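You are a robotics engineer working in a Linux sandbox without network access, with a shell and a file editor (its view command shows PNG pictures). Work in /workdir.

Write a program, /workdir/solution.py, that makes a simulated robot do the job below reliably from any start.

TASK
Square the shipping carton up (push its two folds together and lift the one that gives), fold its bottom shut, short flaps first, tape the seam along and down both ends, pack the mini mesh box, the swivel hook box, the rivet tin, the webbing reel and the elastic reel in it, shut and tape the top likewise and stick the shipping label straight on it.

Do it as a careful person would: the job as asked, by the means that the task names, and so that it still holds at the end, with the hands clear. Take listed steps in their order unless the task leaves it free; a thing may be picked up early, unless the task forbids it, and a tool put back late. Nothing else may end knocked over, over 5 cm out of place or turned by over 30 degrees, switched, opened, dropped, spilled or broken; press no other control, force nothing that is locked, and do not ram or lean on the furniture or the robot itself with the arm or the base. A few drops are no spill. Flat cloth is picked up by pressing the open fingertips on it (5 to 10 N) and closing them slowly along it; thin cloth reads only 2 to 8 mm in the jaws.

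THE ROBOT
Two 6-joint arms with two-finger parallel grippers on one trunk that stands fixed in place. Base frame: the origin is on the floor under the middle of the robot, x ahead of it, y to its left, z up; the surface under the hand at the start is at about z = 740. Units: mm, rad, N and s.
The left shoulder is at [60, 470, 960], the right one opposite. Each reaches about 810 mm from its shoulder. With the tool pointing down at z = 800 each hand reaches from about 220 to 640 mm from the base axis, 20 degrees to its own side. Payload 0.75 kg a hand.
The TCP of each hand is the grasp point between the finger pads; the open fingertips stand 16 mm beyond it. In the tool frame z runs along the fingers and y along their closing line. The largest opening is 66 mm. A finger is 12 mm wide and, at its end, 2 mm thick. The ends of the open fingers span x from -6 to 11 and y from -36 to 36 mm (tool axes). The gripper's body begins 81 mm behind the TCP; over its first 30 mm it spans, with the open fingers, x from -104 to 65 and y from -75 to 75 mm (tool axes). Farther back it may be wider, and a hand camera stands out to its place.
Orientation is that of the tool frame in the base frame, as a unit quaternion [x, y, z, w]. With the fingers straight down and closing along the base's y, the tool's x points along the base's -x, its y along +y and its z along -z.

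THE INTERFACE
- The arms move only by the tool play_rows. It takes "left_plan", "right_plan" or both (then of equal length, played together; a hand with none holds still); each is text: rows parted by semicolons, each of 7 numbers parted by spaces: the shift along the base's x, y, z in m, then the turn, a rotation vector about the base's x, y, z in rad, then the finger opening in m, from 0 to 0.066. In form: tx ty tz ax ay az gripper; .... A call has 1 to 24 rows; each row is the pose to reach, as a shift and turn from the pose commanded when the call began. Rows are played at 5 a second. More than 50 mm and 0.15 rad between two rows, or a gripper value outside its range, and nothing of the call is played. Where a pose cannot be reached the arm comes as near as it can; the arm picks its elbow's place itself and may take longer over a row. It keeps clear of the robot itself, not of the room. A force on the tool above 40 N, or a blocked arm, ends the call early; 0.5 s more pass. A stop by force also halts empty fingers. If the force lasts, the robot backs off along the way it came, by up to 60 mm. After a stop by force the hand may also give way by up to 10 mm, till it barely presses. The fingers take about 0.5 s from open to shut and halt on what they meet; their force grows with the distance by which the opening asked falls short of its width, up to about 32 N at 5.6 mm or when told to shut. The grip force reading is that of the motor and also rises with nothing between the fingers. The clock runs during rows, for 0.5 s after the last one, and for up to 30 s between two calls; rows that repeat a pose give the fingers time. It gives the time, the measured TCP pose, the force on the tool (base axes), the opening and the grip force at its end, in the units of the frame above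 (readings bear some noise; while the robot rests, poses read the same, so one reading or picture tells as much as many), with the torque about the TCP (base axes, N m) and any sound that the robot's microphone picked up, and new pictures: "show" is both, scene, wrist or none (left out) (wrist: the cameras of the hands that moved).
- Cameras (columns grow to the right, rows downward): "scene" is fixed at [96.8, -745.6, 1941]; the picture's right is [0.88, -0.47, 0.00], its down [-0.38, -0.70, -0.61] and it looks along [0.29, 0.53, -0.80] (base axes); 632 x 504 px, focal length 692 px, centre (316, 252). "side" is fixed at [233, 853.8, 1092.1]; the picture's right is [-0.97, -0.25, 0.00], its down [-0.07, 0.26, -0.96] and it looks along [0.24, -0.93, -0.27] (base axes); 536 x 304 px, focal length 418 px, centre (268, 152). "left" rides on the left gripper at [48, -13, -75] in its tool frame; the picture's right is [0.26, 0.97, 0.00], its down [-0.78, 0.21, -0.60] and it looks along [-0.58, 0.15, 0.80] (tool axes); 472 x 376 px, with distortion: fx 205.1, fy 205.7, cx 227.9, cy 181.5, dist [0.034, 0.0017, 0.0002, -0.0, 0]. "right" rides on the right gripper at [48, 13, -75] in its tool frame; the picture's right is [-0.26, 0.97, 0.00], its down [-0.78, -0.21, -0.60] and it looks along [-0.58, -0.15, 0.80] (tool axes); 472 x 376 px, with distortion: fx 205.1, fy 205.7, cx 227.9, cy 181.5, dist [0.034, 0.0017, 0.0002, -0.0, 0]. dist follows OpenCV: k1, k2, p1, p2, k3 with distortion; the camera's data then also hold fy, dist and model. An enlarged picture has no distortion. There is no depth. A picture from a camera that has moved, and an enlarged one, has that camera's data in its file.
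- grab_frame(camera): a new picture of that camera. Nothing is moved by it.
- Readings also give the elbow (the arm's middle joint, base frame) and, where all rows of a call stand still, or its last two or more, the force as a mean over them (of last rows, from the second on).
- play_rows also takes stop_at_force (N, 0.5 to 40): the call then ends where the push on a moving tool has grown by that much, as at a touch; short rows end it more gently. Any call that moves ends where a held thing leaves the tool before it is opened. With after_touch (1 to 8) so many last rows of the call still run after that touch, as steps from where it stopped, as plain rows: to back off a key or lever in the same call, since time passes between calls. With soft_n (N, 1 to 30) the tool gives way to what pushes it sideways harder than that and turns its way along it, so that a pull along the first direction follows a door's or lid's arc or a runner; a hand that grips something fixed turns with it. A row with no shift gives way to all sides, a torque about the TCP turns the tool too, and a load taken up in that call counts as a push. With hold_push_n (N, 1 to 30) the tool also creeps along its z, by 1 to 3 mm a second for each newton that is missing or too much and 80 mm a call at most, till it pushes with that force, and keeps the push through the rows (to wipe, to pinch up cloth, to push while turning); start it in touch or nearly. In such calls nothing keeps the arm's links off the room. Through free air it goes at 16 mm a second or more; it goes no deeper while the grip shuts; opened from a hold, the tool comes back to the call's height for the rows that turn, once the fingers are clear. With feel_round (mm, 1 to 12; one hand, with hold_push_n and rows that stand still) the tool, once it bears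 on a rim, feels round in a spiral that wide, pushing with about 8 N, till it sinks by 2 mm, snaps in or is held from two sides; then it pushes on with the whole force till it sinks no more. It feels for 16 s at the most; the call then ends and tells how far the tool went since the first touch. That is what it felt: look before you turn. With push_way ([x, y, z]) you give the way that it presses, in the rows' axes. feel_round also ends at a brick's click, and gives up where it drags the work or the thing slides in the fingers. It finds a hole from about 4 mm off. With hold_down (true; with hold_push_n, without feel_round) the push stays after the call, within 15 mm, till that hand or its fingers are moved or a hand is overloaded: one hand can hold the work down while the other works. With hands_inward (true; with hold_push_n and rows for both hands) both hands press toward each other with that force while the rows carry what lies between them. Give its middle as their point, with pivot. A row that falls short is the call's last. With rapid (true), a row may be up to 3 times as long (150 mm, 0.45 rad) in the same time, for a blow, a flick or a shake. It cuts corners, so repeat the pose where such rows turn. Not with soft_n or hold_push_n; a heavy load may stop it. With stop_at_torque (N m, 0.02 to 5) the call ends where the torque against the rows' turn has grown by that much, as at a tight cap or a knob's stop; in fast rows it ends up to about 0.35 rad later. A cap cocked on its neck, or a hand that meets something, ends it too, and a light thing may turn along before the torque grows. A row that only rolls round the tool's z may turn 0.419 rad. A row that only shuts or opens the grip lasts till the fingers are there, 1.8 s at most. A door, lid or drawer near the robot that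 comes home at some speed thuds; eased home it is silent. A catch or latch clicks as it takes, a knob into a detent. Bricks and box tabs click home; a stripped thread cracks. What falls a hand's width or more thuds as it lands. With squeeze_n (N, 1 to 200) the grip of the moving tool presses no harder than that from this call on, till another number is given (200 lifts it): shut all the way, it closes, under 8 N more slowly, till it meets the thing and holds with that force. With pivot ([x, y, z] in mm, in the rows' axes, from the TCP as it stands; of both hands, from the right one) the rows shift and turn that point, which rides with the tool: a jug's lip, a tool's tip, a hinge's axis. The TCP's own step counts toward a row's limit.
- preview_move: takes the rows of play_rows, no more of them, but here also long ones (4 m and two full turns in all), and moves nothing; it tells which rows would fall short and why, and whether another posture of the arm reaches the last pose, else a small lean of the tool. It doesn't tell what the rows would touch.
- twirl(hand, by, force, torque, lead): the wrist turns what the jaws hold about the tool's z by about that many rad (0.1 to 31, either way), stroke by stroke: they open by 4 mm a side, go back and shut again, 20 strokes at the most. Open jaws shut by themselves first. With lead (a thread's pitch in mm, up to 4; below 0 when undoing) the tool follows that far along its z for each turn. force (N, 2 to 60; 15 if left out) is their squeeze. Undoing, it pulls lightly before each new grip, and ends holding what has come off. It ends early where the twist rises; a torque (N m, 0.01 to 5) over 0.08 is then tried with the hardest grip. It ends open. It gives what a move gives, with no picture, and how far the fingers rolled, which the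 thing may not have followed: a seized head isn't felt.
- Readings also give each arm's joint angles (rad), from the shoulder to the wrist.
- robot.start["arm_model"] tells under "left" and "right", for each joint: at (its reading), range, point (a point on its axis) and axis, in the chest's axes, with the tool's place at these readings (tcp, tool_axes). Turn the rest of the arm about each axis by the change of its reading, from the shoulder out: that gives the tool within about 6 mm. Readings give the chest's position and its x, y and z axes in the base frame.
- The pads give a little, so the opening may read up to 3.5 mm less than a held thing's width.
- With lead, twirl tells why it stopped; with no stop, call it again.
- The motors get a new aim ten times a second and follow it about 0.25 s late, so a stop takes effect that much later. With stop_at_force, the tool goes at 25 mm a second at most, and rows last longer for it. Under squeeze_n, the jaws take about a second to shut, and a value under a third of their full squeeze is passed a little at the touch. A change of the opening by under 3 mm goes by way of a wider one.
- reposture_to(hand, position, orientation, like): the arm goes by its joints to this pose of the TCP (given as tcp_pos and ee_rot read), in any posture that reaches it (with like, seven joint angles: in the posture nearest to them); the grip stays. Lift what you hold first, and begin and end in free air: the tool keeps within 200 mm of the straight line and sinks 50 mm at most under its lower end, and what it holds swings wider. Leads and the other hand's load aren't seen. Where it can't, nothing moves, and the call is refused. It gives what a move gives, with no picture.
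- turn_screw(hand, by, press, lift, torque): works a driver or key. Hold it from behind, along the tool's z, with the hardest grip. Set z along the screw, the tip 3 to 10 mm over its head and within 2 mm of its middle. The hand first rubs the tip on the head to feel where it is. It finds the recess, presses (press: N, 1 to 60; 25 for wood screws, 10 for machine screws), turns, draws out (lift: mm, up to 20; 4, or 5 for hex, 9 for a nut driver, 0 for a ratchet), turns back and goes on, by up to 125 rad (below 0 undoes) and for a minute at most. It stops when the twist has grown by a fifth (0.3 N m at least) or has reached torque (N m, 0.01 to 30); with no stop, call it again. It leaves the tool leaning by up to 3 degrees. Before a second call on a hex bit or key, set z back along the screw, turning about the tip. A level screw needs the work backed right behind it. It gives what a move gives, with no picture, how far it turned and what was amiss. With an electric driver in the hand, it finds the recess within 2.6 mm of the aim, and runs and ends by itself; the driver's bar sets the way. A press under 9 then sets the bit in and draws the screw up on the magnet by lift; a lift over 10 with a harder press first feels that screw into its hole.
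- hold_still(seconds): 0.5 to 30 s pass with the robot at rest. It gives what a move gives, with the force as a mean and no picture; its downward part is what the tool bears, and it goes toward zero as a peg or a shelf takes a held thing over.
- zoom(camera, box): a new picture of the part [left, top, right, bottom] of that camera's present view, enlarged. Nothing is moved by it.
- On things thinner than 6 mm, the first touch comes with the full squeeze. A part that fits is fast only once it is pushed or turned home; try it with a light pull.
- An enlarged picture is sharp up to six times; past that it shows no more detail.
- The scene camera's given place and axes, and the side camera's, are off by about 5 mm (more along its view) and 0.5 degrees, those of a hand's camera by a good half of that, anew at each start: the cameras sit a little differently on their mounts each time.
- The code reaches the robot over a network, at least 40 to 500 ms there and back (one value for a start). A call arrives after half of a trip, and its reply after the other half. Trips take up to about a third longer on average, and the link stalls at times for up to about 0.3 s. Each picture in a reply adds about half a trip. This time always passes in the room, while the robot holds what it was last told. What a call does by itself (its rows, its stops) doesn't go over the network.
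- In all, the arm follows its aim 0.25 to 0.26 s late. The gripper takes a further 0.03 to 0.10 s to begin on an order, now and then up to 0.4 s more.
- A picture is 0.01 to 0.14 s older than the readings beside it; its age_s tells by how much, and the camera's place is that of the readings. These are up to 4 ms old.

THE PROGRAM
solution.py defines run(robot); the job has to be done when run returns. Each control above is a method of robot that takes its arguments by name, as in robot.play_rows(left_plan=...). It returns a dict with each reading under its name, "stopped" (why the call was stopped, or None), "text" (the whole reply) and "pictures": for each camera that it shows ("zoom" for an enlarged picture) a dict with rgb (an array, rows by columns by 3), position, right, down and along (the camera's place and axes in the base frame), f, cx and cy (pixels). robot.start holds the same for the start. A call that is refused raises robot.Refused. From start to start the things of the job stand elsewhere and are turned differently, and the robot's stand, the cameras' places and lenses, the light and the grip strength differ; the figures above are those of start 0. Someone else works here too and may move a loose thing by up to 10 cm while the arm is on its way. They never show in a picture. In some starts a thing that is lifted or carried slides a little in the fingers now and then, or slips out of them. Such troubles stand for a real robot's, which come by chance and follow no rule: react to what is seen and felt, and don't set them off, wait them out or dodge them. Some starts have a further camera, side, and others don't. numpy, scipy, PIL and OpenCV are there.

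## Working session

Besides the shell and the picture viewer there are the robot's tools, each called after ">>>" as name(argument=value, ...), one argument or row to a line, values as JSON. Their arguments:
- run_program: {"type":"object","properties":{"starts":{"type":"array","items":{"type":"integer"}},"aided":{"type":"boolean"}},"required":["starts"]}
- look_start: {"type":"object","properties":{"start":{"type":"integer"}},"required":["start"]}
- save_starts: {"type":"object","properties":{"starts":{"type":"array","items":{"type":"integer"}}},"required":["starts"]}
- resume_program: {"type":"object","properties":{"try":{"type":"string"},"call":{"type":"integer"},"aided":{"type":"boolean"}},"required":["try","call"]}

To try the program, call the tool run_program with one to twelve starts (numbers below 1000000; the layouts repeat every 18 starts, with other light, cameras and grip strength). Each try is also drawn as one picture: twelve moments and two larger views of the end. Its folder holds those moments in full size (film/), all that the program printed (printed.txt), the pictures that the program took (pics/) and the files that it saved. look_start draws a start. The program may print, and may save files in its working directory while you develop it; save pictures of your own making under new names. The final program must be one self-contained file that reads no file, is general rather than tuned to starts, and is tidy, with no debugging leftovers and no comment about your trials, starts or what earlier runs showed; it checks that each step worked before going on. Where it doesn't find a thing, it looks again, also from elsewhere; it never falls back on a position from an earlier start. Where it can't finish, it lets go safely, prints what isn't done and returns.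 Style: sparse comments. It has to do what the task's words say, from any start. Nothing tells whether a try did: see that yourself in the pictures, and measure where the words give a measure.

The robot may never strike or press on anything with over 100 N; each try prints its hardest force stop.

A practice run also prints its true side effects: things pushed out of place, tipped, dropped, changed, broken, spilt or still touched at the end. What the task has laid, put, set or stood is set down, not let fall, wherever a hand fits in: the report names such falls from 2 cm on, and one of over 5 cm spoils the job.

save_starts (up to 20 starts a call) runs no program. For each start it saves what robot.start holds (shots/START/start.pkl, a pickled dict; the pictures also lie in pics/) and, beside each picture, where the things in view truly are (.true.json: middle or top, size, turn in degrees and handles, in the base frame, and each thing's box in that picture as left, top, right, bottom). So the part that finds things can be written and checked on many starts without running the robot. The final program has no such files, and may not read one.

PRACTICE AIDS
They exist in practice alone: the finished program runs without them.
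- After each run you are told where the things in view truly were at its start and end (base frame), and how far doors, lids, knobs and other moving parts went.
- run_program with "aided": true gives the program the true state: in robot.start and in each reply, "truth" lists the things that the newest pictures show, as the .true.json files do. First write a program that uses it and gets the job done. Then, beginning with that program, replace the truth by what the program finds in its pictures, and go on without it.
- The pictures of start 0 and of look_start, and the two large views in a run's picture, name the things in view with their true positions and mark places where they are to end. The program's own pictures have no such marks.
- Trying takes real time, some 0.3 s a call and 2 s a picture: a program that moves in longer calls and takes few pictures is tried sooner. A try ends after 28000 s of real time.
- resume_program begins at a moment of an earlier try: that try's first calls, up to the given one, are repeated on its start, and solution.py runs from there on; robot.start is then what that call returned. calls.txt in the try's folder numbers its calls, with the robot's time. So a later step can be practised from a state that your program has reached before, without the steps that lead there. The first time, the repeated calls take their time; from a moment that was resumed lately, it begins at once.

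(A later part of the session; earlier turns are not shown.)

```bash
cd /workdir; cat src/f_carton.py
```

```text
# ---------------------------------------------------------------- the job

BOTTOM_UP, UPRIGHT = flat(362, -20, rad(-30), 924), flat(362, 0, rad(-33), 841)
# width, height, depth of the grip, tilt of the hand, and the place in the carton: along, across, floor
PACKING = {'swivel hook box': (48, 26, 18, 8, -26, -10, 748), 'rivet tin': (52, 24, 17, 8, 26, -10, 748),
           'mini mesh box': (52, 36, 22, 4, 0, 0, 744), 'webbing reel': (56, 30, 20, 8, 0, -31, 780),
           'elastic reel': (52, 42, 20, 0, 0, 31, 780)}
FLAPS = ('left', 'near', 'right', 'far')


def together(rows):
    """Turns a list of moves into one move along all of them."""
    return {key: [row[key] for row in rows] for key in rows[0]}


def corner(h, tilt, u, z):
    """The hand leaning outward, with the inner corner of its fingertips at u, z."""
    R = frame(lean(tilt, 90 - 90 * SIDE[h]), SIDE[h] * Y)
    return tips([u, 0, z] + 5 * R[:, 0], R)


def poke(K, h, x, z, y):
    """The shut hand at its short flap, x inward of the crease, leaning clear of the long flaps."""
    return K @ tips([-SIDE[h] * (122 - x), y, z], Rx(rad(20)) @ frame(lean(8, 90 - 90 * SIDE[h]), -X))


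def on_wall(h, M, gap, shear, tilt, azimuth, turn):
    """The hand on its long wall at M; the left one turns the carton about the right one's fingertips."""
    closing = np.cross(Y, lean(48, azimuth)) if h == 'left' else Rz(rad(azimuth)) @ Y
    R = Ry(-rad(turn) * (h == 'left')) @ frame(lean(tilt, azimuth), closing)
    return M @ touch(SIDE[h] * (Rz(-shear) @ Y * 87 + (2 + gap) * Y), SIDE[h] * Y, R[:, 2], R[:, 1])


def on_flap(K, h, angle, r, u, opening=0):
    """The hand outside its long flap, r from the crease; open fingers straddle the flap."""
    normal = Rx(SIDE[h] * rad(angle)) @ Y * SIDE[h]
    p = [u, SIDE[h] * (87 - r * np.sin(rad(angle))) - opening / 2, 4 + r * np.cos(rad(angle))] + 2 * normal
    return K @ (touch(p, normal, lean(33, 0), Y) if h == 'left' else touch(p, normal, lean(42, 127), X))


def beside(K, z):
    """The left hand on the far flap, out of the tape gun's lane."""
    return K @ touch([10, 58, z], Z, lean(38, -80), Rz(rad(-80)) @ Y)


def handle(angle, x=-194):
    """The hand on the gun's handle, leaning toward the roller."""
    return pose([x, 33.5, 2], frame(lean(angle, 0), -Y))


def grip_angle(H):
    return deg(np.arctan2(H[0, 2], -H[2, 2]))


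def slewed(G, angles=(0, -4, 4, -8, 8, -12, 12, -15, 15)):
    """The gun's pose, and the same turned a little about its handle."""
    return [G @ HANDLE @ pose(R=Rz(rad(a))) @ inv(HANDLE) for a in angles]


def tipped(G, pitch, roll, lift=0):
    """The gun that lay at G, tipped up over the end of its roller."""
    R = G[:3, :3] @ Ry(rad(pitch)) @ Rx(rad(roll))
    return pose(apply(G, -29 * Z) + Z * (12 * norm(R[:2, 2]) + lift) + 29 * R[:, 2], R)


def gun_at(K, u, z, slant):
    """The gun on the seam's lane with its roller at u, z."""
    return K @ pose([u, 0, z], Ry(np.pi / 2 - rad(slant)) @ Rx(np.pi / 2))


def airway(G, K, side):
    """The gun's way from its roller's end to the far end of the carton, turning one way round or the other."""
    end = gun_at(K, 230, BOTTOM_UP[2, 3] - K[2, 3], 10)
    way = [tipped(G, 52, 10 * side), tipped(G, 62, 30 * side, 5), shift(tipped(G, 68, 60 * side, 70), -50 * X)]
    if side < 0:
        way += [pose(blend(shift(way[2], [-40, 0, 40]), end, t)[:3, 3], Rz(turn) @ end[:3, :3])
                for t, turn in ((.3, -1.8), (.7, -.9))]
    return way + [end]


def within_reach(p, azimuth, tilt):
    """The left hand over p, tilted toward its camera's azimuth, and rolled as far as the arm's reach needs."""
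    R = Rz(azimuth) @ frame(lean(tilt, 180), -Y)
    way = np.sign((shoulder('left') - p) @ R[:, 1])
    options = [tips(p, R @ Rx(way * rad(roll))) for roll in range(0, 40, 2)]
    return min(options, key=lambda T: max(stretch('left', T), 560))


def loose_item(name):
    return [30, 30, 1.5, 0, 0, 10 * ('box' in name)]


def pinch(skew):
    """The hand on the label, from the point that it pinches."""
    return tips([0, 0, 0], frame(lean(50, 0), -lean(140, 0)) @ Ry(rad(skew)))


class Job(Finder):
    firm = False  # whether the tape needs a harder press down the near end

    def steps(self):
        return [('finding the things', self.survey),
                ('making room', self.make_room),
                ('squaring the carton', self.square),
                ('standing it on end', self.stand),
                ('folding the short bottom flaps', self.fold_short),
                ('folding the long bottom flaps', self.crack_long),
                ('taping the bottom', self.seal),
                ('turning the carton over', self.turn_over),
                ('spreading the long top flaps', self.spread_long),
                ('packing', self.pack),
                ('folding the short top flaps', self.fold_short),
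                ('folding the long top flaps', self.gather_long),
                ('taping the top', self.seal),
                ('labelling', self.label),
                ('putting the tray back', self.return_tray)]

    def survey(self):
        for h in SIDE:
            self.sight_fingers(h, self.robot.start['pictures'][h])
        self.obstacles['unseen'] = pose([500, 0, 0]), [400, 900, 835]
        self.swing('right', self.viewpoint('right', np.array([480, -350, 770]), 10, 70, 440))
        self.discover('kit', 'left', flat(530, 350, 0), 230, 180,
                      [('left', how) for how in ((-75, 50, 300, 40), (60, 50, 300, 0), (-10, 80, 280, -60))])
        self.discover('gun', 'right', flat(550, -420, 0, 769), 200, 60,
                      [('right', how) for how in ((75, 55, 300, -40), (-55, 55, 300, 0), (10, 85, 280, 60))])
        self.discover('label', 'right', flat(660, -370, 0, 815), 160, 60, [('right', (10, 50, 260, 0))])
        self.discover('flat carton', 'left', flat(410, 40, rad(-95)), 170, 40,
                      [('left', (-80, 55, 380, 0)), ('right', (80, 55, 380, 0)), ('right', (50, 65, 400, -50))])
        for camera in self.fixed:
            self.locate('flat carton', [self.view(camera)], 20, 3)
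        del self.obstacles['unseen']
        self.home = dict(tray=self.place('kit'))

    def make_room(self):
        """Draws the tray within reach and out of the way, and the flat carton between the hands."""
        fold = max(apply(self.place('gun'), [-107, 58, 0])[1] + 122, -215)
        corners, items = lattice([-110, -135, 0], [110, 135, 0], 300), np.array([[*p, 0] for p in KIT.values()])

        def fits(T, spare):
            return (apply(T, corners)[:, 1].min() > fold + 440 + spare
                    and norm((apply(T, items) - shoulder('left'))[:, :2], axis=1).max() < 570 - 2 * spare)

        for _ in range(4):
            if fits(self.place('kit'), 0):
                break
            goals = [shift(self.place('kit'), d) for d in sorted(lattice([-300, 0, 0], [0, 250, 0], 10), key=norm)]
            self.slide('kit', next(T for T in goals if fits(T, 20)))
        self.drag_carton(flat(385, fold + 290, -np.pi / 2))

    def rim_grip(self, T, goal):
        """The grip on the tray's rim from which it follows best."""
        way = unit(goal[:3, 3] - T[:3, 3]) @ T[:3, :3]
        grips = [(normal * reach + np.cross(Z, normal) * t, normal)
                 for axis, reach, half in ((X, 108, 105), (Y, 133, 80))
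                 for normal in (axis, -axis) for t in np.linspace(-half, half, 9)]
        others = [box for name, box in self.obstacles.items() if 'carton' in name]
        for p, normal in sorted(grips, key=lambda g: abs(np.cross(g[0], way)[2]) + 70 * (g[0] @ way < 0)):
            if any(clearance(apply(M, [p + Z * 3]), box) < 18 for M in (T, goal) for box in others):
                continue
            options = [tips(p + Z * 3, frame(-Z - .36 * normal, s * normal)) for s in (1, -1)]
            G = max(options, key=lambda G: comfort('left', [up(T @ G, 70), T @ G, goal @ G]))
            path = [up(T @ G, 70), T @ G, goal @ G]
            if comfort('left', path) > .12 and max(stretch('left', M) for M in path) < 570 and all(
                    clearance(apply(M, PALM), box) > 10 for M in path for name, box in self.obstacles.items()):
                return G
        raise Failed('the tray cannot be gripped')

    def slide(self, name, goal):
        def paths(T):
            G = self.rim_grip(T, goal)
            return dict(left=[up(T @ G, 70), T @ G, goal @ G])

        above, start, end = self.approach(name, paths)['left']
        self.go('left', above, 18)
        z = self.feel(dict(left=start))['left'] + 2
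        self.go('left', up(start, z), step=6, press=SIDE)
        self.go('left', grip=0, hold=5, squeeze_n=14, press=SIDE)
        self.go('left', up(end, z), step=10, turn=.03, press=SIDE)
        self.go('left', self.tcp('left'), press=SIDE)
        self.go('left', grip=16, hold=2, squeeze_n=200, press=SIDE)
        self.go('left', back(self.tcp('left'), 70))
        self.expect(name, goal, LOOSE)
        self.seek(name, 'left', span=200, turn=45)

    def drag_carton(self, goal):
        def paths(C):
            stops = [up(C, 110)] + [blend(C, goal, t) for t in (0, .33, .67, 1)] + [up(goal, 110)]
            return {h: easiest(h, [[M @ touch([u, 0, 12], Z, lean(tilt, 90 - 60 * SIDE[h]), SIDE[h] * Y) for M in stops]
                                   for tilt in (10, 20, 0, 30)]) for h, u in (('left', -60), ('right', 230))}

        for _ in range(3):
            if close(self.place('flat carton'), goal, 12, .06):
                return
            ways = self.approach('flat carton', paths)
            down = dict(fl=-4 * Z, fr=-4 * Z, hold_push_n=4, push_way=[0, 0, -1])
            self.move(**{h: up(way[1], 5) for h, way in ways.items()}, gl=0, gr=0, step=25)
            self.move(hold=6, **down)
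            self.move(**{h: [up(T, (self.tcp(h) - way[1])[2, 3]) for T in way[2:5]] for h, way in ways.items()},
                      step=10, **down)
            self.move(**{h: up(self.tcp(h), 110) for h in SIDE}, fl=0, fr=0)
            self.move(gl=66, gr=66, hold=1)
            self.expect('flat carton', goal, LOOSE)
            if not self.find('flat carton', [self.view(h) for h in SIDE]):
                self.seek('flat carton', 'right')

    def square(self):
        for height in (6.3, 4.5, 8, 6.3, 3, 9.5):
            if self.open_up(height):
                with contextlib.suppress(Failed):
                    return self.seek('tube', 'right', [(20, 40, 400, 0), *LOOKS[:2]], span=50, turn=15, least=.65)
                self.expect('flat carton', self.place('tube'), LOOSE + [8], [rad(12)])
                self.seek('flat carton', 'right', span=200, turn=25, sweeps=[(6, rad(np.arange(0, 46, 2)))])
                del self.obstacles['tube']
        raise Failed('the carton does not open')

    def open_up(self, height):
        """Pushes the folds together, the right fingertips this far off the table, and lifts the right fold over."""
        def resting(h, tilt, u, z=0):
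            return corner(h, tilt, u, 10 * np.sin(rad(tilt)) + z)

        ways = self.approach('flat carton', lambda C: {h: [up(C @ resting(h, tilt, u), 90), C @ resting(h, tilt, u)]
                                                       for h, tilt, u in (('left', 20, -130), ('right', 18, 300))})
        C, sprung = self.place('flat carton'), self.belief['flat carton'][6:].sum()
        end, u = flat(380, -55, -np.pi / 2), C[:3, 0]
        self.move(**{h: up(way[1], 50) for h, way in ways.items()}, gl=0, gr=0)
        table = self.feel({h: way[1] for h, way in ways.items()})

        def stop(C, tilt, z=0):
            return up(C @ resting('left', tilt, -130, z), table['left'])

        def pusher(u, z=0):
            u, z = u - 170 * (1 - np.cos(sprung)), z + max(168 * np.sin(sprung) - 10, 0)
            return up(C @ resting('right', 18, u, height + z), table['right'])

        def ridge(C, angle, tilt):
            u, z = 110 + 170 * np.cos(rad(angle)), 4 + 168 * np.sin(rad(angle))
            return up(C @ corner('right', tilt, u, z), table['right'])

        def pinched(C, angle, tilt, z=0):
            across = C[:3, :3] @ unit([240 + 170 * np.cos(rad(angle)), 0, 168 * np.sin(rad(angle))])
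            return dict(left=stop(C, tilt, z), right=ridge(C, angle, 18 + .2 * angle),
                        fl=8.5 * across if z else 8.5 * C[:3, 0] - 4 * Z, fr=-8.5 * across)

        self.move(left=stop(C, 20), right=pusher(300), fl=-4 * Z, step=6)
        self.settle(right=pusher(300), tol=.8)
        self.move(right=pusher(274), step=6, press=SIDE)
        self.move(right=pusher(280), fl=16 * u - 6 * Z, fr=-16 * u)
        self.move(right=pusher(276, 35), fl=11 * u - 6 * Z, fr=-11 * u, step=6)
        self.move(**together([pinched(C, 30, 24), pinched(C, 45, 28)]), step=12)
        span = apply(self.tcp('right'), TIP) - apply(self.tcp('left'), TIP)
        if not 345 < norm(span) < 403:
            self.move(right=[pusher(285, 40), pusher(290)], fl=4 * u - 4 * Z, fr=-4 * u, step=12)
            self.move(left=stop(C, 20, 3), right=pusher(305), fl=0, fr=0, step=10, press=SIDE)
            self.move(**{h: way[0] for h, way in ways.items()})
            return False
        self.move(**together([pinched(blend(C, end, t), 45, 28, 3) for t in (0, .33, .67, 1)] + [pinched(end, 45, 30)]),
                  step=15)
        self.move(**together([pinched(end, 60, 38), pinched(end, 75, 45), pinched(end, 88, 48)]), step=12)

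        def bearing(slant, force):
            return end[:3, :3] @ lean(slant, 180) * force

        self.move(left=stop(end, 48, 3), right=ridge(end, 92, 30), fl=0, fr=bearing(25, 13), press=SIDE)
        self.move(left=[shift(stop(end, 48, 20), 40 * Y), shift(stop(end, 20, 150), 170 * Y)])
        self.move(right=[ridge(end, angle, 20) for angle in (105, 125, 146)],
                  fr=[bearing(20, 10), bearing(10, 7), bearing(0, 6)], step=12)
        self.wait(10)
        self.move(right=[ridge(end, angle, 20) for angle in (130, 115, 100)] + [end @ corner('right', 20, 130, 210)],
                  fr=[bearing(10, 4), bearing(15, 3), bearing(15, 1), 0 * Z], step=15)
        self.move(right=end @ corner('right', 20, 190, 250))
        del self.obstacles['flat carton']
        self.expect('tube', shift(end, 10 * Y), LOOSE + [8], [np.pi / 2])
        self.mind('tube')
        return True

    def wait(self, seconds):
        self.last = self.robot.hold_still(seconds=seconds)

    def stand(self):
        """Takes the carton by its end walls, turns its bottom up and sets it on the bench."""
        C, angle = self.place('tube'), self.belief['tube'][6]
        first = C @ pose([104 / np.tan(angle), 0, 108])
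        upright, last = C @ pose([0, 21, 150]), BOTTOM_UP @ pose([0, 21, -46])

        def holding(M, turn, gap=0):
            out = (122 + min(gap, 16)) * X
            poses = dict(left=M @ pose(R=Rx(rad(90 - turn))) @ touch(-out, -X, lean(75 - turn / 6, 0), Y),
                         right=M @ touch(out, X, lean(60, 180 - 35 * (heading(M) - heading(C))), Y))
< truncated lines 292-304 >
...      self.settle(**holding(first, 0, 22))
        self.move(**holding(first, 0, 4), step=10)
        self.clasp([holding(first, 0)], hold=6)
        self.clasp(path, step=20, piece=5)
        self.move(**holding(up(last, 2), 90, 16), fl=0, fr=0, step=5)
        self.move(**holding(up(last, 50), 90, 70))
        del self.obstacles['tube']
        self.bench = BOTTOM_UP
        self.expect('carton', self.bench, LOOSE + [8] * 6, np.zeros(6))
        self.mind('carton')
        self.see_carton()

    def clasp(self, rows, force=5, **options):
        """Moves both hands while they press toward each other."""
        inward = [force * unit(apply(row['right'], TIP) - apply(row['left'], TIP)) for row in rows]
        self.move(**together(rows), fl=inward, fr=[-f for f in inward], hold_push_n=force, hands_inward=True, **options)

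    def see_carton(self, hands=SIDE, **flaps):
        """Gives the carton's pose and its flaps' angles (degrees); flaps: those that moved, and whereto."""
        sweeps = [(6, rad(np.arange(-30, 31, 2)))]
        for flap, angle in flaps.items():
            self.belief.x[self.belief.at['carton'][7 + FLAPS.index(flap)]] = rad(angle)
            sweeps.append((7 + FLAPS.index(flap), rad(np.arange(-60, 98, 3))))
        self.mind('carton')
        views = [self.look(h, self.place('carton')[:3, 3], -60 * SIDE[h], 55, 340, 0) for h in hands]
        least = .5 if min(self.belief['carton'][[8, 10]]) > 1.2 else .72
        if not self.find('carton', views, 40, 12, least=least, sweeps=sweeps):
            self.seek_carton(views, least, sweeps)
        return self.place('carton'), dict(zip(FLAPS, deg(self.belief['carton'][7:])))

    def seek_carton(self, views, least, sweeps):
        """Searches more widely, also for a carton that has gone askew, and looks from further places."""
        index, middle = self.belief.at['carton'][6], self.place('carton')[:3, 3]
        for lenience, how in zip((1, .95, .87, .8), LOOKS):
            for shear in (0, 25, -25, 12, -12):
                self.belief.x[index] = rad(shear)
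                if self.find('carton', views, 110, 45, least=least * lenience, sweeps=sweeps):
                    return
            views = [self.look('right', middle, *how)]
        raise Failed('the carton is not to be seen')

    def fold_short(self):
        """Bends both short flaps far in, so that they stay level when let go."""
        flaps = self.centre_carton()[1]
        for seconds, least in ((10, 81.5), (30, 81.5), (30, 80), (30, 78)):
            for h in ('right', 'left'):
                if flaps[h] < 15:
                    self.crack_short(self.place('carton'), h)
            K = self.place('carton')
            ways = {h: [poke(K, h, *p) for p in ((-20, 70, 8), (25, 62, 10), (46, 30, 22), (42, 0, 32), (31, -49, 32))]
                    for h in SIDE}
            for h, way in ways.items():
                self.swing(h, way[0], way[1:], 0)
            self.settle(**{h: way[0] for h, way in ways.items()})
            self.move(**ways, step=10, press=SIDE)
            self.wait(seconds)
            self.move(**{h: [poke(K, h, 42, z, 32) for z in (0, 30)] for h in SIDE}, step=6)
            self.move(**{h: [poke(K, h, 30, 55, 24), poke(K, h, -35, 65, 8)] for h in SIDE}, step=30)
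            self.see_carton(left=84, right=84)
            flaps = self.centre_carton()[1]
            if min(flaps['left'], flaps['right']) > least:
                return
        raise Failed('the short flaps do not stay down')

    def crack_short(self, K, h):
        """Breaks a short flap's crease while the other hand backs the opposite wall."""
        other, u = OTHER[h], SIDE[h] * K[:3, 0]

        def backing(gap, z=-16):
            if other == 'right':
                return poke(K, other, -10 - gap, z, 10)
            return K @ touch([-124 - gap, 0, z], -X, lean(33, 0), Y)

        fold = [poke(K, h, x, z, 8) for x, z in ((-40, 65), (-25, 60), (-6, 60), (20, 55), (44, 42), (56, 16))]
        self.swing(other, backing(30, 50), [backing(0)], 60 * (h == 'right'))
        self.swing(h, fold[0], fold[1:], 0)
        self.move(**{h: fold[1], other: backing(20)})
        self.settle(**{h: fold[1], other: backing(20)})
        self.move(**{h: fold[2], other: backing(0)}, step=10, press=SIDE)
        self.move(**{h: fold[3:5], 'f' + h[0]: [5 * u, 6 * u], 'f' + other[0]: -4 * u}, step=8, press=SIDE)
        self.move(**{h: fold[5]}, fl=0, fr=0, step=10, press=SIDE)
        self.move(**{h: fold[4::-2], other: [backing(20), backing(30, 50)]}, step=20)

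    def crack_long(self):
        """Breaks the creases of the long flaps in turn, each against the other hand."""
        K = self.place('carton')
        v = K[:3, 1]

        def near(*angles, r=70):
            return [on_flap(K, 'right', angle, r, -20) for angle in angles]

        def far(*angles, r=64):
            return [on_flap(K, 'left', angle, r, -20, 54) for angle in angles]

        def off(poses, gap):
            return shift(poses[0], gap * v)

        self.swing('right', off(near(0, r=110), -18), near(0, 55), 0)
        self.swing('left', off(far(0, r=126), 14), far(0, r=36) + far(50), 54)
        self.move(left=off(far(0, r=36), 14), right=off(near(0), -18))
        self.settle(left=off(far(0, r=36), 14), right=off(near(0), -18))
        self.move(left=far(0, r=36), right=near(0), step=8, press=SIDE)
        self.move(right=near(20), fl=-8 * v, step=8, press=SIDE)
        self.move(right=near(40, 55), fl=-3 * v, step=8, press=SIDE)
        self.move(right=near(40, 15) + [off(near(0, r=60), -15), off(near(0, r=-12), -15)] + near(0, r=-12),
                  fl=0, step=15, press=SIDE)
        self.move(left=[off(far(0, r=36), 8), off(far(0), 8)] + far(0), step=12, press=SIDE)
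        self.move(left=far(20), fl=-7 * v, step=8, press=SIDE)
        self.move(left=far(40, 50), fl=-4 * v, step=8, press=SIDE)
        self.move(left=far(40, 10), fl=0, step=15, press=SIDE)
        self.move(left=far(10, r=125), right=[off(near(0, r=-12), -15), off(near(0, r=70), -30)])
        self.check_long(20)

    def gather_long(self):
        """Pushes both spread flaps in at once, so that the carton stays in its place."""
        K, flaps = self.place('carton'), deg(self.belief['carton'][[8, 10]])
        arcs = {h: [on_flap(K, h, a, 64, 30) for a in np.linspace(angle, 65, 6)]
                for h, angle in zip(('right', 'left'), flaps)}
        aside = {h: shift(arc[0], 28 * SIDE[h] * K[:3, 1]) for h, arc in arcs.items()}
        for h in SIDE:
            self.swing(h, up(aside[h], 90), [aside[h]] + arcs[h], 0)
        self.move(**aside)
        self.settle(**aside)
        self.move(**arcs, step=10, press=SIDE)
        self.wait(3)
        self.move(**{h: arc[4:1:-1] + [up(arc[2], 60)] for h, arc in arcs.items()}, step=15)
        self.check_long(15)

    def check_long(self, expected):
        if min(self.see_carton(near=expected, far=expected)[1][flap] for flap in ('near', 'far')) < 3:
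            raise Failed('a long flap has not folded')

    def shut_long(self):
        """Folds the long flaps down and leaves the left hand on both."""
        K, flaps = self.centre_carton()
        near, far = min(flaps['near'], 70), min(flaps['far'], 70)
        right = [on_flap(K, 'right', a, 62, 30) for a in np.linspace(near - 15, 90, 6)]
        left = [on_flap(K, 'left', a, 63, -20, 54) for a in np.linspace(far - 12, 90, 6)]
        backing = [on_flap(K, 'left', 0, r, -20, 66) for r in (115, 14)] if far < 40 else [up(left[0], 60)] * 2
        ready = dict(left=shift(backing[1], 7 * K[:3, 1]), right=right[0])
        self.swing('left', backing[0], backing + left + [beside(K, 35), beside(K, 5)], 66)
        self.swing('right', back(right[0], 60), right, 0)
        self.move(left=shift(backing[0], 7 * K[:3, 1]))
        self.move(**ready, step=25)
        self.settle(**ready)
        self.move(left=backing[1], press=SIDE)
        self.move(right=right[1:], step=10, press=SIDE)
        self.move(fr=-5 * Z)
        self.move(left=[ready['left'], shift(left[0], 5 * K[:3, 1])], gl=54, step=15)
        self.move(left=left[1:], step=10, press=SIDE)
        self.move(fl=-7 * Z)
        self.move(right=back(right[-1], 100), fr=0)
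        K, flaps = self.see_carton(['right'], near=90, far=90)
        if min(flaps['near'], flaps['far']) < 68:
            raise Failed('the long flaps do not shut')
        return K

    def carry_carton(self, stops, attitudes):
        """Pinches the long walls and takes the carton to the bench through these stops (turn, height)."""
        K, shear, last = self.place('carton'), self.belief['carton'][6], len(stops) - 1
        plan = [(0, 50, 40), (0, 0, 20), (0, 0, 3), *((i, 0, 0) for i in range(last + 1)),
                (last, 0, 25), (last, 100, 45)]

        def holding(h, azimuth, tilts, i, z, gap):
            (turn, height), t = stops[i], np.clip((i - 1) / (last - 2), 0, 1)
            M = blend(K, self.bench, t)
            tilt = np.interp(turn, np.linspace(0, 180, len(tilts)), tilts)
            return on_wall(h, up(M, height + z - M[2, 3]), gap, shear * (1 - t), tilt, azimuth, turn)

        ways = {h: easiest(h, [[holding(h, a, tilts, *p) for p in plan] for a, *tilts in attitudes[h]]) for h in SIDE}
        rows = [dict(zip(ways, poses)) for poses in zip(*ways.values())]
        for h, way in ways.items():
            self.swing(h, way[0], way[1:], 66 * (h == 'left'))
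        self.move(**rows[1])
        self.settle(**rows[1])
        self.move(**rows[2], step=10)
        self.clasp(rows[3:4], hold=6)
        self.clasp(rows[4:-3], step=25, turn=.14)
        self.clasp(rows[-3:-2], step=5)
        self.move(**rows[-2], fl=0, fr=0, step=8)
        self.move(**rows[-1])

    def true_up(self):
        """Pinches both long flaps, draws the open carton to the bench and bends it square."""
        K, (shear, _, near, _, far, _) = self.place('carton'), self.belief['carton'][6:]
        over = -rad(42) if shear > .24 else -.4 * shear
        plan = [(K, shear, 0, 65), (K, shear, 0), *((blend(K, self.bench, t), shear * (1 - t), 5) for t in (0, .5, 1)),
                *((self.bench, over * t, 5) for t in (.35, .7, 1, .7, .35, 0)),
                (self.bench, 0, 0), (self.bench, 0, 0, 65)]

        def pinching(h, tilt, M, shear, z, gap=0):
            crease = pose(SIDE[h] * (Rz(-shear) @ Y * 87 - 60 * X) + 4 * Z, Rx(far if h == 'left' else -near))
            return up(M @ crease @ tips((62 + gap) * Z, frame(lean(tilt, 90 - 90 * SIDE[h]), SIDE[h] * Y)), z)

        ways = {h: easiest(h, [[pinching(h, tilt, *p) for p in plan] for tilt in (20, 10, 30, 0)]) for h in SIDE}
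        rows = [dict(zip(ways, poses)) for poses in zip(*ways.values())]
        for h, way in ways.items():
            self.swing(h, way[0], way[1:], 50)
        self.settle(**rows[0])
        self.move(**rows[1], step=15)
        self.settle(**rows[1])
        self.move(gl=0, gr=0, hold=4, press=SIDE)
        self.move(**together(rows[2:8]), step=10, turn=.06, press=SIDE)
        self.wait(9 if shear > .24 else 1)
        self.move(**together(rows[8:-1]), step=10, hold=3, press=SIDE)
        self.move(gl=40, gr=40, hold=3)
        self.move(**rows[-1], step=20)

    def centre_carton(self):
        """Puts the carton back on the bench where it has strayed; gives what see_carton gives."""
        for slack in (1, 1.2, 1.3):
            K, (shear, *flaps) = self.place('carton'), self.belief['carton'][6:]
            if max(np.divide([*apart(K, self.bench), abs(shear)], [24, .13, .13])) < slack:
                break
            if max(flaps[1], flaps[3]) < .15:
                self.true_up()
            elif abs(shear) < .14:
                self.carry_carton([(0, K[2, 3] - 55 + lift) for lift in (0, 10, 10, 10, 10, 7)],
                                  dict(left=[(-60, 48), (-90, 48), (-115, 48)],
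                                       right=[(112, 38), (125, 55), (100, 45), (110, 60)]))
            else:
                break
            self.expect('carton', self.bench, LOOSE + [8] * 6, [0, *flaps])
            self.see_carton()
        return self.place('carton'), dict(zip(FLAPS, deg(self.belief['carton'][7:])))

    def turn_over(self):
        self.centre_carton()
        self.bench = UPRIGHT
        self.carry_carton([(0, 854), (0, 875), (15, 890), *((turn, 925) for turn in range(30, 151, 15)),
                           (165, 875), (180, 850), (180, 822), (180, 813)],
                          dict(left=[(-90, 60, 70, 125)], right=[(125, 55), (110, 60), (112, 38)]))
        self.expect('carton', self.bench, LOOSE + [8] * 6, [0, 0, 0, 0, 0, np.pi / 2])
        self.see_carton()

    def spread_long(self):
        """Bends the long flaps outward to let the hand in."""
        K = self.centre_carton()[0]
        v = K[:3, 1]

        def inside(h, angle, r=70, gap=0):
            normal = Rx(-SIDE[h] * rad(angle)) @ Y * -SIDE[h]
            p = [0, SIDE[h] * (87 + r * np.sin(rad(angle))), 4 + r * np.cos(rad(angle))] + (2 + gap) * normal
            return K @ touch(p, normal, lean(20 * (h == 'left'), 0), SIDE[h] * Y)

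        def bend(h):
            out, own, other = SIDE[h] * v, 'f' + h[0], 'f' + OTHER[h][0]
            self.go(h, inside(h, 0, 70, 14), step=15)
            self.move(**{h: inside(h, 0), other: -3 * Z}, step=6, press=SIDE)
            self.move(**{h: [inside(h, 10), inside(h, 20)], own: 6 * out, other: -5 * out - 4 * Z}, step=6, press=SIDE)
            self.move(**{h: [inside(h, a) for a in (40, 60, 80)], own: [f * out - 2 * Z for f in (2, 1, 0)],
                         other: -2 * out - 4 * Z}, step=8, press=SIDE)
            self.wait(5)
            self.move(**{h: [inside(h, 60), inside(h, 45)]}, fl=0, fr=0, step=10, press=SIDE)

        self.swing('right', inside('right', 0, 120, -4), [inside('right', 0), inside('right', 80)])
        self.move(right=inside('right', 0, 100, -4), gr=60)
        self.settle(right=inside('right', 0, 100, -4))
        self.move(right=inside('right', 0, 15, -4), step=15)
        self.move(gr=0, hold=4, press=SIDE)
        self.swing('left', inside('left', 0, 110), [inside('left', 0), inside('left', 80)])
        self.move(left=inside('left', 0, 100, 14), gl=0)
        self.settle(left=inside('left', 0, 100, 14))
        bend('left')
        self.move(gr=60, hold=3)
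        self.move(right=inside('right', 0, 105, -4))
        self.move(left=[inside('left', *p) for p in ((45, 70, 12), (0, 10, 12), (0, -12, 12), (0, -12, 2))],
                  step=12, press=SIDE)
        self.move(right=inside('right', 0, 105, 14), gr=0, hold=2)
        bend('right')
        self.move(left=[inside('left', 0, 0, 8), inside('left', 0, 120, -20)], right=up(self.goal['right'], 70))
        flaps = self.see_carton(near=-40, far=-40)[1]
        if max(flaps['near'], flaps['far']) > -25:
            raise Failed('a long flap stays in the way')
```

```bash
cd /workdir; cat src/g_tape.py
```

```text
    # ------------------------------------------------------------ taping

    def seal(self):
        for _ in range(4):
            K = self.shut_long()
            with contextlib.suppress(Slipped):
                self.fetch_gun(K)
                self.stroke()
            self.move(left=[up(self.tcp('left'), 20), shift(beside(K, 75), 70 * K[:3, 1])], fl=0)
            try:
                self.return_gun(K)
            except Failed as trouble:
                print('Going on, though %s.' % trouble)
            near, top, far = self.see_tape()
            if min(near, far) == 1 and top > .9:
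                return
            self.firm |= near < 1
        if min(near, top, far) < .3:
            raise Failed('the tape does not hold')
        print('The tape has gaps.')

    def tones(self, view, P):
        """The picture's brightness, red and yellow at these points of the carton's frame; NaN where they are hidden."""
        uv = view.project(self.eye(view), apply(self.place('carton'), P))
        return np.where(view.look_up(view.masked(1)[None], uv)[:, None], sample(view.tones, uv), np.nan)

    def contrast(self, view, P):
        """How much the seam's lane differs at these points from the card on both sides."""
        lane, *sides = (np.median([self.tones(view, P + v * Y) for v in across], axis=0)
                        for across in ((-13, -8, 8, 13), (-44, -39, -34), (34, 39, 44)))
        return np.nan_to_num(np.fmin(*(norm((lane - side) * [.2, 1, 1], axis=1) for side in sides)))

    def see_tape(self):
        """How much of the tape shows down the near end, along the top and down the far end."""
        K, flaps = self.see_carton(near=90, far=90)
        if min(flaps['near'], flaps['far']) < 68:
            return 0, 0, 0
        views = [self.view(h) for h in SIDE]
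        views += [self.look(h, apply(K, [u, 0, -15]), *how)
                  for h, u, how in (('left', -122, (-40, 45, 250)), ('right', 122, (110, 25, 230)))]
        seam = np.array([[u, 0, 6] for u in range(-110, 111, 20)])
        top = np.max([self.contrast(view, seam) for view in views], axis=0)
        near, far = (self.contrast(view, np.array([[u, 0, z] for z in (-10, -29, -48)]))
                     for view, u in zip(views[2:], (-123, 123)))
        return np.mean(near > .1), np.mean(top > .08), np.mean(far > .1)

    def fetch_gun(self, K):
        """Brings the gun to the far end, seated in the hand so that the whole stroke is within reach."""
        for spare in (0, 0, 4, 8, 16, 30):
            seen = self.take_gun(K)
            if (seen or spare) and self.near_reach(48) < 592 + spare and grip_angle(self.gun) > 26 - spare:
                return
            self.return_gun(K)
        raise Failed('the tape gun does not sit in the hand')

    def return_gun(self, K):
        """Lays the gun at its home, and fetches it there if it has fallen."""
        with contextlib.suppress(Slipped):
            if 'right' in self.holding:
                self.lay_gun(K)
        for _ in range(9):
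            lie, sure = self.seek_gun()
            G, middle = self.place(lie) @ LIES[lie], pose([-140, 50, 0])
            if lie == 'hub up':
                self.expect('gun', G, LOOSE)
                if sure and close(G @ middle, self.home['gun'] @ middle, 35, .35):
                    return
            with contextlib.suppress(Failed):
                if not (sure and abs(G[2, 2]) > .5 and self.hang_gun(G)):
                    self.drag_gun(G)
        raise Failed('the tape gun is not back in its place')

    def seek_gun(self):
        """Finds the gun wherever it has come to lie; gives the way that it lies, and whether that fits well."""
        T = self.goal['right']
        self.move(right=up(T, np.clip(870 - T[2, 3], 0, 90)), gr=66, squeeze_n=200)
        p = np.array([T[0, 3] + 70, T[1, 3], 770])
        for target in [p, *sorted(lattice([380, -480, 770], [640, -20, 770], 200)[::2], key=lambda t: norm(t - p))]:
            with contextlib.suppress(Failed):
                views = [self.look('right', target, *LOOKS[0])]
                lie, worth = self.likeliest(LIES, views, target, 260)
                if .25 < worth < .8:
                    views = [self.look('right', self.middle(lie), *how) for how in LOOKS[:3]]
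                    lie, worth = self.likeliest(LIES, views, self.middle(lie), 80)
                if worth > .43:
                    sure = self.find(lie, views, 6, 3, least=.65)
                    self.mind(lie)
                    self.obstacles['gun'] = self.obstacles.pop(lie)
                    return lie, sure
        raise Failed('the tape gun is not to be seen')

    def hang_gun(self, G):
        """Lifts the gun by its handle's end till it hangs, and lays it at home hub up; False if out of reach."""
        yaw, hull = np.arctan2(-G[0, 1], G[1, 1]), np.vstack([PALM, *open_fingers(44)])
        others = [box for name, box in self.obstacles.items() if name not in ('gun', 'table')]

        def path(home, x, tilt, side, longer):
            def hand(M, yaw, tilt, z=None):
                p = apply(M, [x, 33.5, 0])
                return pose([*p[:2], z or p[2]], Rz(yaw) @ frame(lean(tilt, 0), side * Y))

            turn = wrap(heading(home) - yaw)
            turn -= longer * np.copysign(2 * np.pi, turn)
            laying = ((30, 60, 28, 30), (70, 55, -2, 33), (65, 40, -3, 25), (45, 20, -2, 12), (0, 0, 2, 0))
            return ([back(hand(G, yaw, tilt), d) for d in (110, 45, 0)]
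                    + [drawn_in('right', hand(G, yaw, tilt, 1060), 545)]
                    + [hand(home @ pose(60 * X), yaw + t * turn, 0, 1030) for t in np.linspace(0, 1, 6)]
                    + [hand(tipped(home @ pose(-d * X), pitch, 0, z), heading(home), a) for d, pitch, z, a in laying])

        def fits(way):
            return (max(stretch('right', T) for T in way) < 580 and comfort('right', way) > .04
                    and all(clearance(apply(T, hull), box) > -4 for T in way[:4] for box in others))

        homes = slewed(self.home['gun'], (0, -15, 15))
        choices = itertools.product(homes, (-245, -230), (0, 20, -20, 35, -35), (1, -1), (0, 1))
        way = next(filter(fits, itertools.starmap(path, choices)), None)
        if way is None:
            return False
        self.swing('right', way[0], way[1:], 44)
        for T in way[1:3]:
            self.move(right=T, step=15)
            self.settle(right=T)
        self.move(gr=0, hold=6, squeeze_n=8, press=SIDE)
        if 14 < self.width('right') < 36:
            self.watch('right', 'fallen gun')
            self.carry('right', 3.5, (0, 0, 10))
            self.move(right=way[3:10], step=14, turn=.07, hold=5)
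            self.move(gr=0, hold=4, squeeze_n=200)
            self.move(right=way[10], step=10, turn=.07)
            self.settle(right=way[10], tol=4)
            self.carry('right', 2.5, (0, 0, 10))
            self.move(right=way[11:], step=10, turn=.07, press=SIDE)
            self.carry('right')
        self.move(gr=50, hold=3, squeeze_n=200)
        return True

    def drag_gun(self, G):
        """Draws the gun by the top of its roll toward where its handle is free; a gun that stands on edge tips over."""
        def touching(p):
            azimuth = deg(np.arctan2(*(p - shoulder('right'))[1::-1]))
            return min((touch(p, Z, lean(tilt, azimuth), Rz(rad(azimuth)) @ Y) for tilt in range(10, 51, 2)),
                       key=lambda T: max(stretch('right', T), 560))

        def room(step):
            P = [roll + t * step for t in (.6, 1)]
            return min(55, *(clearance(P, self.obstacles[name]) for name in ('carton', 'label', 'platform')))

        roll, grip = apply(G, [[-107, 55, 0], [-245, 33, 0]])
        step = np.clip([430, -370, 0] + roll - grip, [320, -470, 0], [470, -290, 0]) - roll * [1, 1, 0]
        if abs(G[2, 2]) < .5:
            step = max((side * np.sign(step @ G[:3, 2]) * 75 * G[:3, 2] for side in (1, -1)), key=room)
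            top = roll + 57 * Z + step / 7
        else:
            step = unit(step) * np.clip(norm(step), 50, 150)
            step = max([Rz(rad(a)) @ step for a in (0, -20, 20, -40, 40, -70, 70)], key=room)
            top = roll + 29 * Z
        way = [touching(top + d) for d in (90 * Z, 25 * Z, 5 * Z, step / 2, step)]
        down = dict(fr=-5 * Z, hold_push_n=5, push_way=[0, 0, -1])
        self.swing('right', way[0], way[1:], 0)
        self.move(right=way[1], step=15)
        self.settle(right=way[1], tol=4)
        self.move(right=way[2], step=8, press=SIDE)
        self.move(hold=8, **down)
        self.move(right=[up(T, (self.goal['right'] - way[2])[2, 3] + 5) for T in way[3:]], step=8, **down)
        self.move(right=up(self.tcp('right'), 50), fr=0)

    def take_gun(self, K):
        """Takes the lying gun by its handle, lets it swivel in a light grip, and stands it up on its roller.
        Gives whether its seat in the hand was seen."""
        def path(G, side):
            return ([shift(up(G @ handle(0), 120), 90 * G[:3, 0])]
                    + [tipped(G, a, 0) @ handle(.9 * a) for a in range(0, 41, 10)]
                    + [T @ handle(36) for T in airway(G, K, side)])

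        def worth(way):
            return min(comfort('right', way), .08) + .04 * (trace('right', self.q('right'), way)[1] > 0)

        def paths(G):
            self.gun_way = max(itertools.product(slewed(G), (1, -1)), key=lambda way: worth(path(*way)))
            return dict(right=path(*self.gun_way))

        for _ in range(3):
            before = self.place('gun')
            way = self.approach('gun', paths)['right']
            if 'gun' not in self.home or not close(before, self.place('gun'), 25, .2):
                self.home['gun'] = self.place('gun')
            self.move(right=up(way[1], 45), gr=60)
            self.settle(right=up(way[1], 45))
            self.move(right=way[1], step=15)
            self.settle(right=way[1])
            self.move(gr=0, hold=6, squeeze_n=7, press=SIDE)
            if 14 < self.width('right') < 30:
                break
            self.move(gr=60, hold=3, squeeze_n=200)
            self.move(right=up(way[1], 100))
        else:
            raise Failed('the tape gun cannot be gripped')
        self.watch('right', 'tape gun')
        self.gun = handle(37, -203)
        self.carry('right', 2.5, (0, 0, 10))
        self.move(right=way[2:6], step=15, turn=.08)
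        self.move(gr=0, hold=3, squeeze_n=200)
        self.move(right=way[6], step=15, turn=.08)
        self.move(right=way[7], step=15, turn=.08)
        self.hold_gun(self.gun)
        self.move(right=way[8], step=20, turn=.1)
        self.move(right=way[9:], step=20, turn=.1)
        shown = (205, 28, 0), (185, 15, 0), (230, 20, 5)
        return any(self.roll(stop, step=20, hold=1) and self.see_gun() for stop in shown)

    def hold_gun(self, H):
        self.gun = H
        self.carry('right', 3.7, apply(inv(H), [-115, 48, 0]), inv(H)[:3, 3])

    def see_gun(self):
        """Takes the gun's seat in the hand anew, as the left camera shows it beside the seam."""
        view = self.view('left')
        self.expect('held gun', self.tcp('right') @ inv(self.gun) @ HANDLE, [0] * 6)
        if not self.find('held gun', [view], 0, spread=[8, 2, 4, 3, 5, 2], least=.6):
            return False
        self.attempt(['carton', 'held gun'], [view], .4)
        self.hold_gun(HANDLE @ inv(self.place('held gun')) @ self.tcp('right'))
        return True

    def roll(self, *stops, push=0, step=8, **options):
        """Takes the roller through these stops (along the seam, height, slant), bearing down with push (N)."""
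        path = [gun_at(self.place('carton'), *stop) @ self.gun for stop in stops]
        return self.go('right', path, force=-push * Z, step=step, turn=.06, **options)

    def roller(self):
        return apply(inv(self.place('carton')) @ self.tcp('right'), inv(self.gun)[:3, 3])

    def near_reach(self, slant):
        return stretch('right', gun_at(self.place('carton'), -140, -8, slant) @ self.gun)

    def draw(self, u, slant):
        """Rolls on along the top, whose height tells where the roller is."""
        T = self.tcp('right')
        self.hold_gun(inv(up(T @ inv(self.gun), 15.5 - self.roller()[2])) @ T)
        self.roll((u, 15.5, slant), push=8, step=6)

    def rub(self, end, *stops):
        """Takes the roller along an end wall through these stops (height, slant, the hand's further turn to press)."""
        K, grip = self.place('carton'), pose(self.gun[:3, 3])
        path = [gun_at(K, 136 * end, z, slant) @ grip @ pose(R=Rz(-end * rad(pry))) @ inv(grip) @ self.gun
                for z, slant, pry in stops]
        self.go('right', path, force=-5 * end * K[:3, 0], step=4, turn=.03, hold=2)

    def bear(self, end, z, slant):
        """Presses the roller on an end wall till the gun pries the jaws; gives the turn, or 0 if it slips over."""
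        loose = self.width('right')
        for pry in range(4, 15, 2):
            self.rub(end, (z, slant, pry))
            if self.width('right') > loose + 1.2:
                break
            if abs(self.roller()[0]) < 110:
                return 0
        return pry

    def tape_spans(self):
        """Whether tape stands between the far edge of the carton and the raised roller."""
        return np.mean(self.tones(self.view('left'), lattice([124, -10, 12], [125, 10, 20], 5))[:, 1] > .35) > .4

    def stroke(self):
        """Rolls the tape up the far end, along the seam and down the near end, and cuts it there."""
        for _ in range(4):
            self.roll((170, -40, -8), step=20)
            self.roll((150, -52, -8), (143, -52, -8))
            self.rub(1, (-4, -8, self.bear(1, -52, -8) + 2))
            self.roll((141, 25, -8))
            self.roll((139, 46, -8), hold=1)
            if self.tape_spans():
                break
            self.roll((175, 35, -8), step=20)
        else:
            raise Failed('the tape does not take on the end wall')
        self.roll((106, 34, 0), (106, 24, 0), hold=1)
        self.see_gun()
        self.roll((104, 24, 0))
        self.roll((104, 16, 0), push=8, hold=1)
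        self.draw(80, 0)
        self.draw(50, 0)
        self.see_gun()
        K = self.place('carton')
        self.move(left=up(self.tcp('left'), 25), fl=0, step=15)
        self.move(left=[shift(up(self.tcp('left'), 10), 55 * K[:3, 1]), beside(K, 35)])
        self.move(left=beside(K, 8), step=10)
        self.move(fl=-10 * Z, hold=6, hold_push_n=8, push_way=[0, 0, -1], hold_down=True)
        for stop in ((0, 5), (-55, 15), (-90, 25), (-120, 35)):
            self.draw(*stop)
        slant = 51 if self.near_reach(51) < 580 else 48
        for z in (-10, -18):
            self.roll((-147, 12, 42))
            self.roll((-144, z, slant))
            pry = self.bear(-1, z, slant)
            if pry:
                break
        self.rub(-1, (-57, slant + 3, pry + 4) if self.firm else (-51, slant, pry + 3))
        self.rub(-1, (-50, 38, 3), (-46, 26, 3), (-36, 26, 3))
        self.roll((-160, -36, 26), (-175, -10, 18), (-165, 45, 8), step=15)

    def lay_gun(self, K):
        (taken, side), H, u = self.gun_way, self.gun, self.roller()[0]
        angle = grip_angle(H)

        def path(G):
            way = [gun_at(K, *stop, 8) for stop in ((max(u, -140), 55), (max(u, 60), 55), (230, 40))]
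            return way + [up(T, 15) for T in airway(G, K, side)[-2::-1]] + [tipped(G, angle, 0, 12)]

        G = max(slewed(self.home['gun']) + [taken],
                key=lambda G: min(trace('right', self.q('right'), [drawn_in('right', T @ H) for T in path(G)])[1], .06))
        way = path(G)
        self.move(right=[T @ H for T in way], step=30)
        self.settle(right=way[-1] @ H)
        self.carry('right', 2.5, (0, 0, 10))
        self.move(right=tipped(G, angle, 0, -2) @ H, step=6, press=SIDE)
        self.move(gr=0, hold=3, squeeze_n=7, press=SIDE)
        self.move(right=[tipped(G, a, 0) @ pose(H[:3, 3], handle(a)[:3, :3]) for a in np.linspace(angle, 0, 5)],
                  step=12, turn=.08, press=SIDE)
        self.carry('right')
        self.move(gr=60, hold=3, squeeze_n=200)
        self.move(right=up(self.goal['right'], 90))
```

```bash
cd /workdir; grep -n "class Failed" -A8 src/*.py | head -30; grep -n "def __init__" -A16 src/d_sight.py | sed -n 1,80p; cat ed.py; grep -n "stopped\|Stopped" runs/105_start149/calls.txt | head; head -5 runs/105_start149/calls.txt | cut -c1-300
```

```text
src/a_geom.py:18:class Failed(Exception):
src/a_geom.py-19-    pass
src/a_geom.py-20-
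src/a_geom.py-21-
src/a_geom.py-22-class Slipped(Failed):
src/a_geom.py-23-    pass
src/a_geom.py-24-
src/a_geom.py-25-
src/a_geom.py-26-# ---------------------------------------------------------------- geometry
23:    def __init__(self, camera, picture, q=None):
24-        self.camera, self.q, self.pose, self.rgb = camera, q, camera_pose(picture), picture['rgb']
25-        self.f = np.array([picture['f'], picture.get('fy', picture['f'])])
26-        self.centre = np.array([picture['cx'], picture['cy']]) - .5
27-        self.bend = picture.get('dist', [0, 0])[:2]
28-        self.free = np.ones(self.rgb.shape[:2], np.uint8)
29-        mixed = blur(self.rgb.astype(np.float32), .7) @ np.float32([[.3, 1, 0], [.5, -1, 1], [.2, 0, -1]])
30-        light = np.percentile(mixed[..., 0], 75)
31-        self.tones = np.dstack([np.log((mixed[..., 0] + 4) / light), mixed[..., 1:] / (mixed[..., :1] + 10)])
32-        scale = np.float32([1, 2, 2]) / (blur(mixed[..., 0], 12)[..., None] + .5 * light)
33-        self.gx, self.gy = [cv2.Sobel(mixed, -1, *d, scale=1 / 8) * scale for d in ((1, 0), (0, 1))]
34-        self.maps = {}
35-
36-    def project(self, C, P):
37-        d = (P - C[:3, 3]) @ C[:3, :3]
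38-        x = d[..., :2] / np.maximum(d[..., 2:], 1)
39-        r = np.minimum((x * x).sum(-1, keepdims=True), 4)
--
114:    def __init__(self):
115-        self.x, self.P, self.at = np.zeros(0), np.zeros((0, 0)), {}
116-
117-    def __getitem__(self, name):
118-        return self.x[self.at[name]]
119-
120-    def put(self, name, mean, spread):
121-        if len(self.at.get(name, ())) != len(spread):
122-            self.at[name] = len(self.x) + np.arange(len(spread))
123-            self.x, self.P = np.pad(self.x, (0, len(spread))), np.pad(self.P, (0, len(spread)))
124-        i = self.at[name]
125-        self.x[i], self.P[i], self.P[:, i] = mean, 0, 0
126-        self.P[i, i] = np.square(spread) + 1e-8
127-
128-
129-class Eyes(Arms):
130-    """Finds things by their edges, and with them the errors of the joints' readings and of the cameras' mounts."""
--
132:    def __init__(self, robot):
133-        self.belief, self.base = Belief(), {}
134-        self.fixed = [c for c in ('scene', 'side') if c in robot.start['pictures']]
135-        for h in SIDE:
136-            self.belief.put(h + ' joints', 0, rad([.7, .7, .8, 1.8, 1.8, 1.8, 0, .12, .15, .5, .5, 0]))
137-            self.belief.put(h, 0, [2, 2, 3.5, *rad([.2] * 3)])
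138-        for camera in self.fixed:
139-            self.belief.put(camera, 0, [4, 4, 7, *rad([.4] * 3)])
140-        super().__init__(robot)
141-
142-    def error(self, h, q):
143-        offset, softness = self.belief[h + ' joints'].reshape(2, 6)
144-        return offset + softness * gravity(h, q)
145-
146-    def expect(self, name, T, spread, extra=()):
147-        """Begins a thing anew, about this pose; spread: its shifts, its turns and its further numbers."""
148-        self.base[name] = T
def sub(f,a,b,n=1):
    p='/workdir/src/'+f+'.py' if '.' not in f else '/workdir/'+f;s=open(p).read()
    assert s.count(a)>=1,('missing',a[:60]);assert n==0 or s.count(a)==n,('count',s.count(a),a[:60]);open(p,'w').write(s.replace(a,b))
def between(f,a,b,new):
    p='/workdir/src/'+f+'.py' if '.' not in f else '/workdir/'+f;s=open(p).read();i=s.index(a);j=s.index(b,i+1) if b else len(s);open(p,'w').write(s[:i]+new+s[j:])
1 3.3 s play_rows
2 7.7 s play_rows
3 8.8 s play_rows
4 8.9 s grab_frame
5 14.0 s play_rows
```

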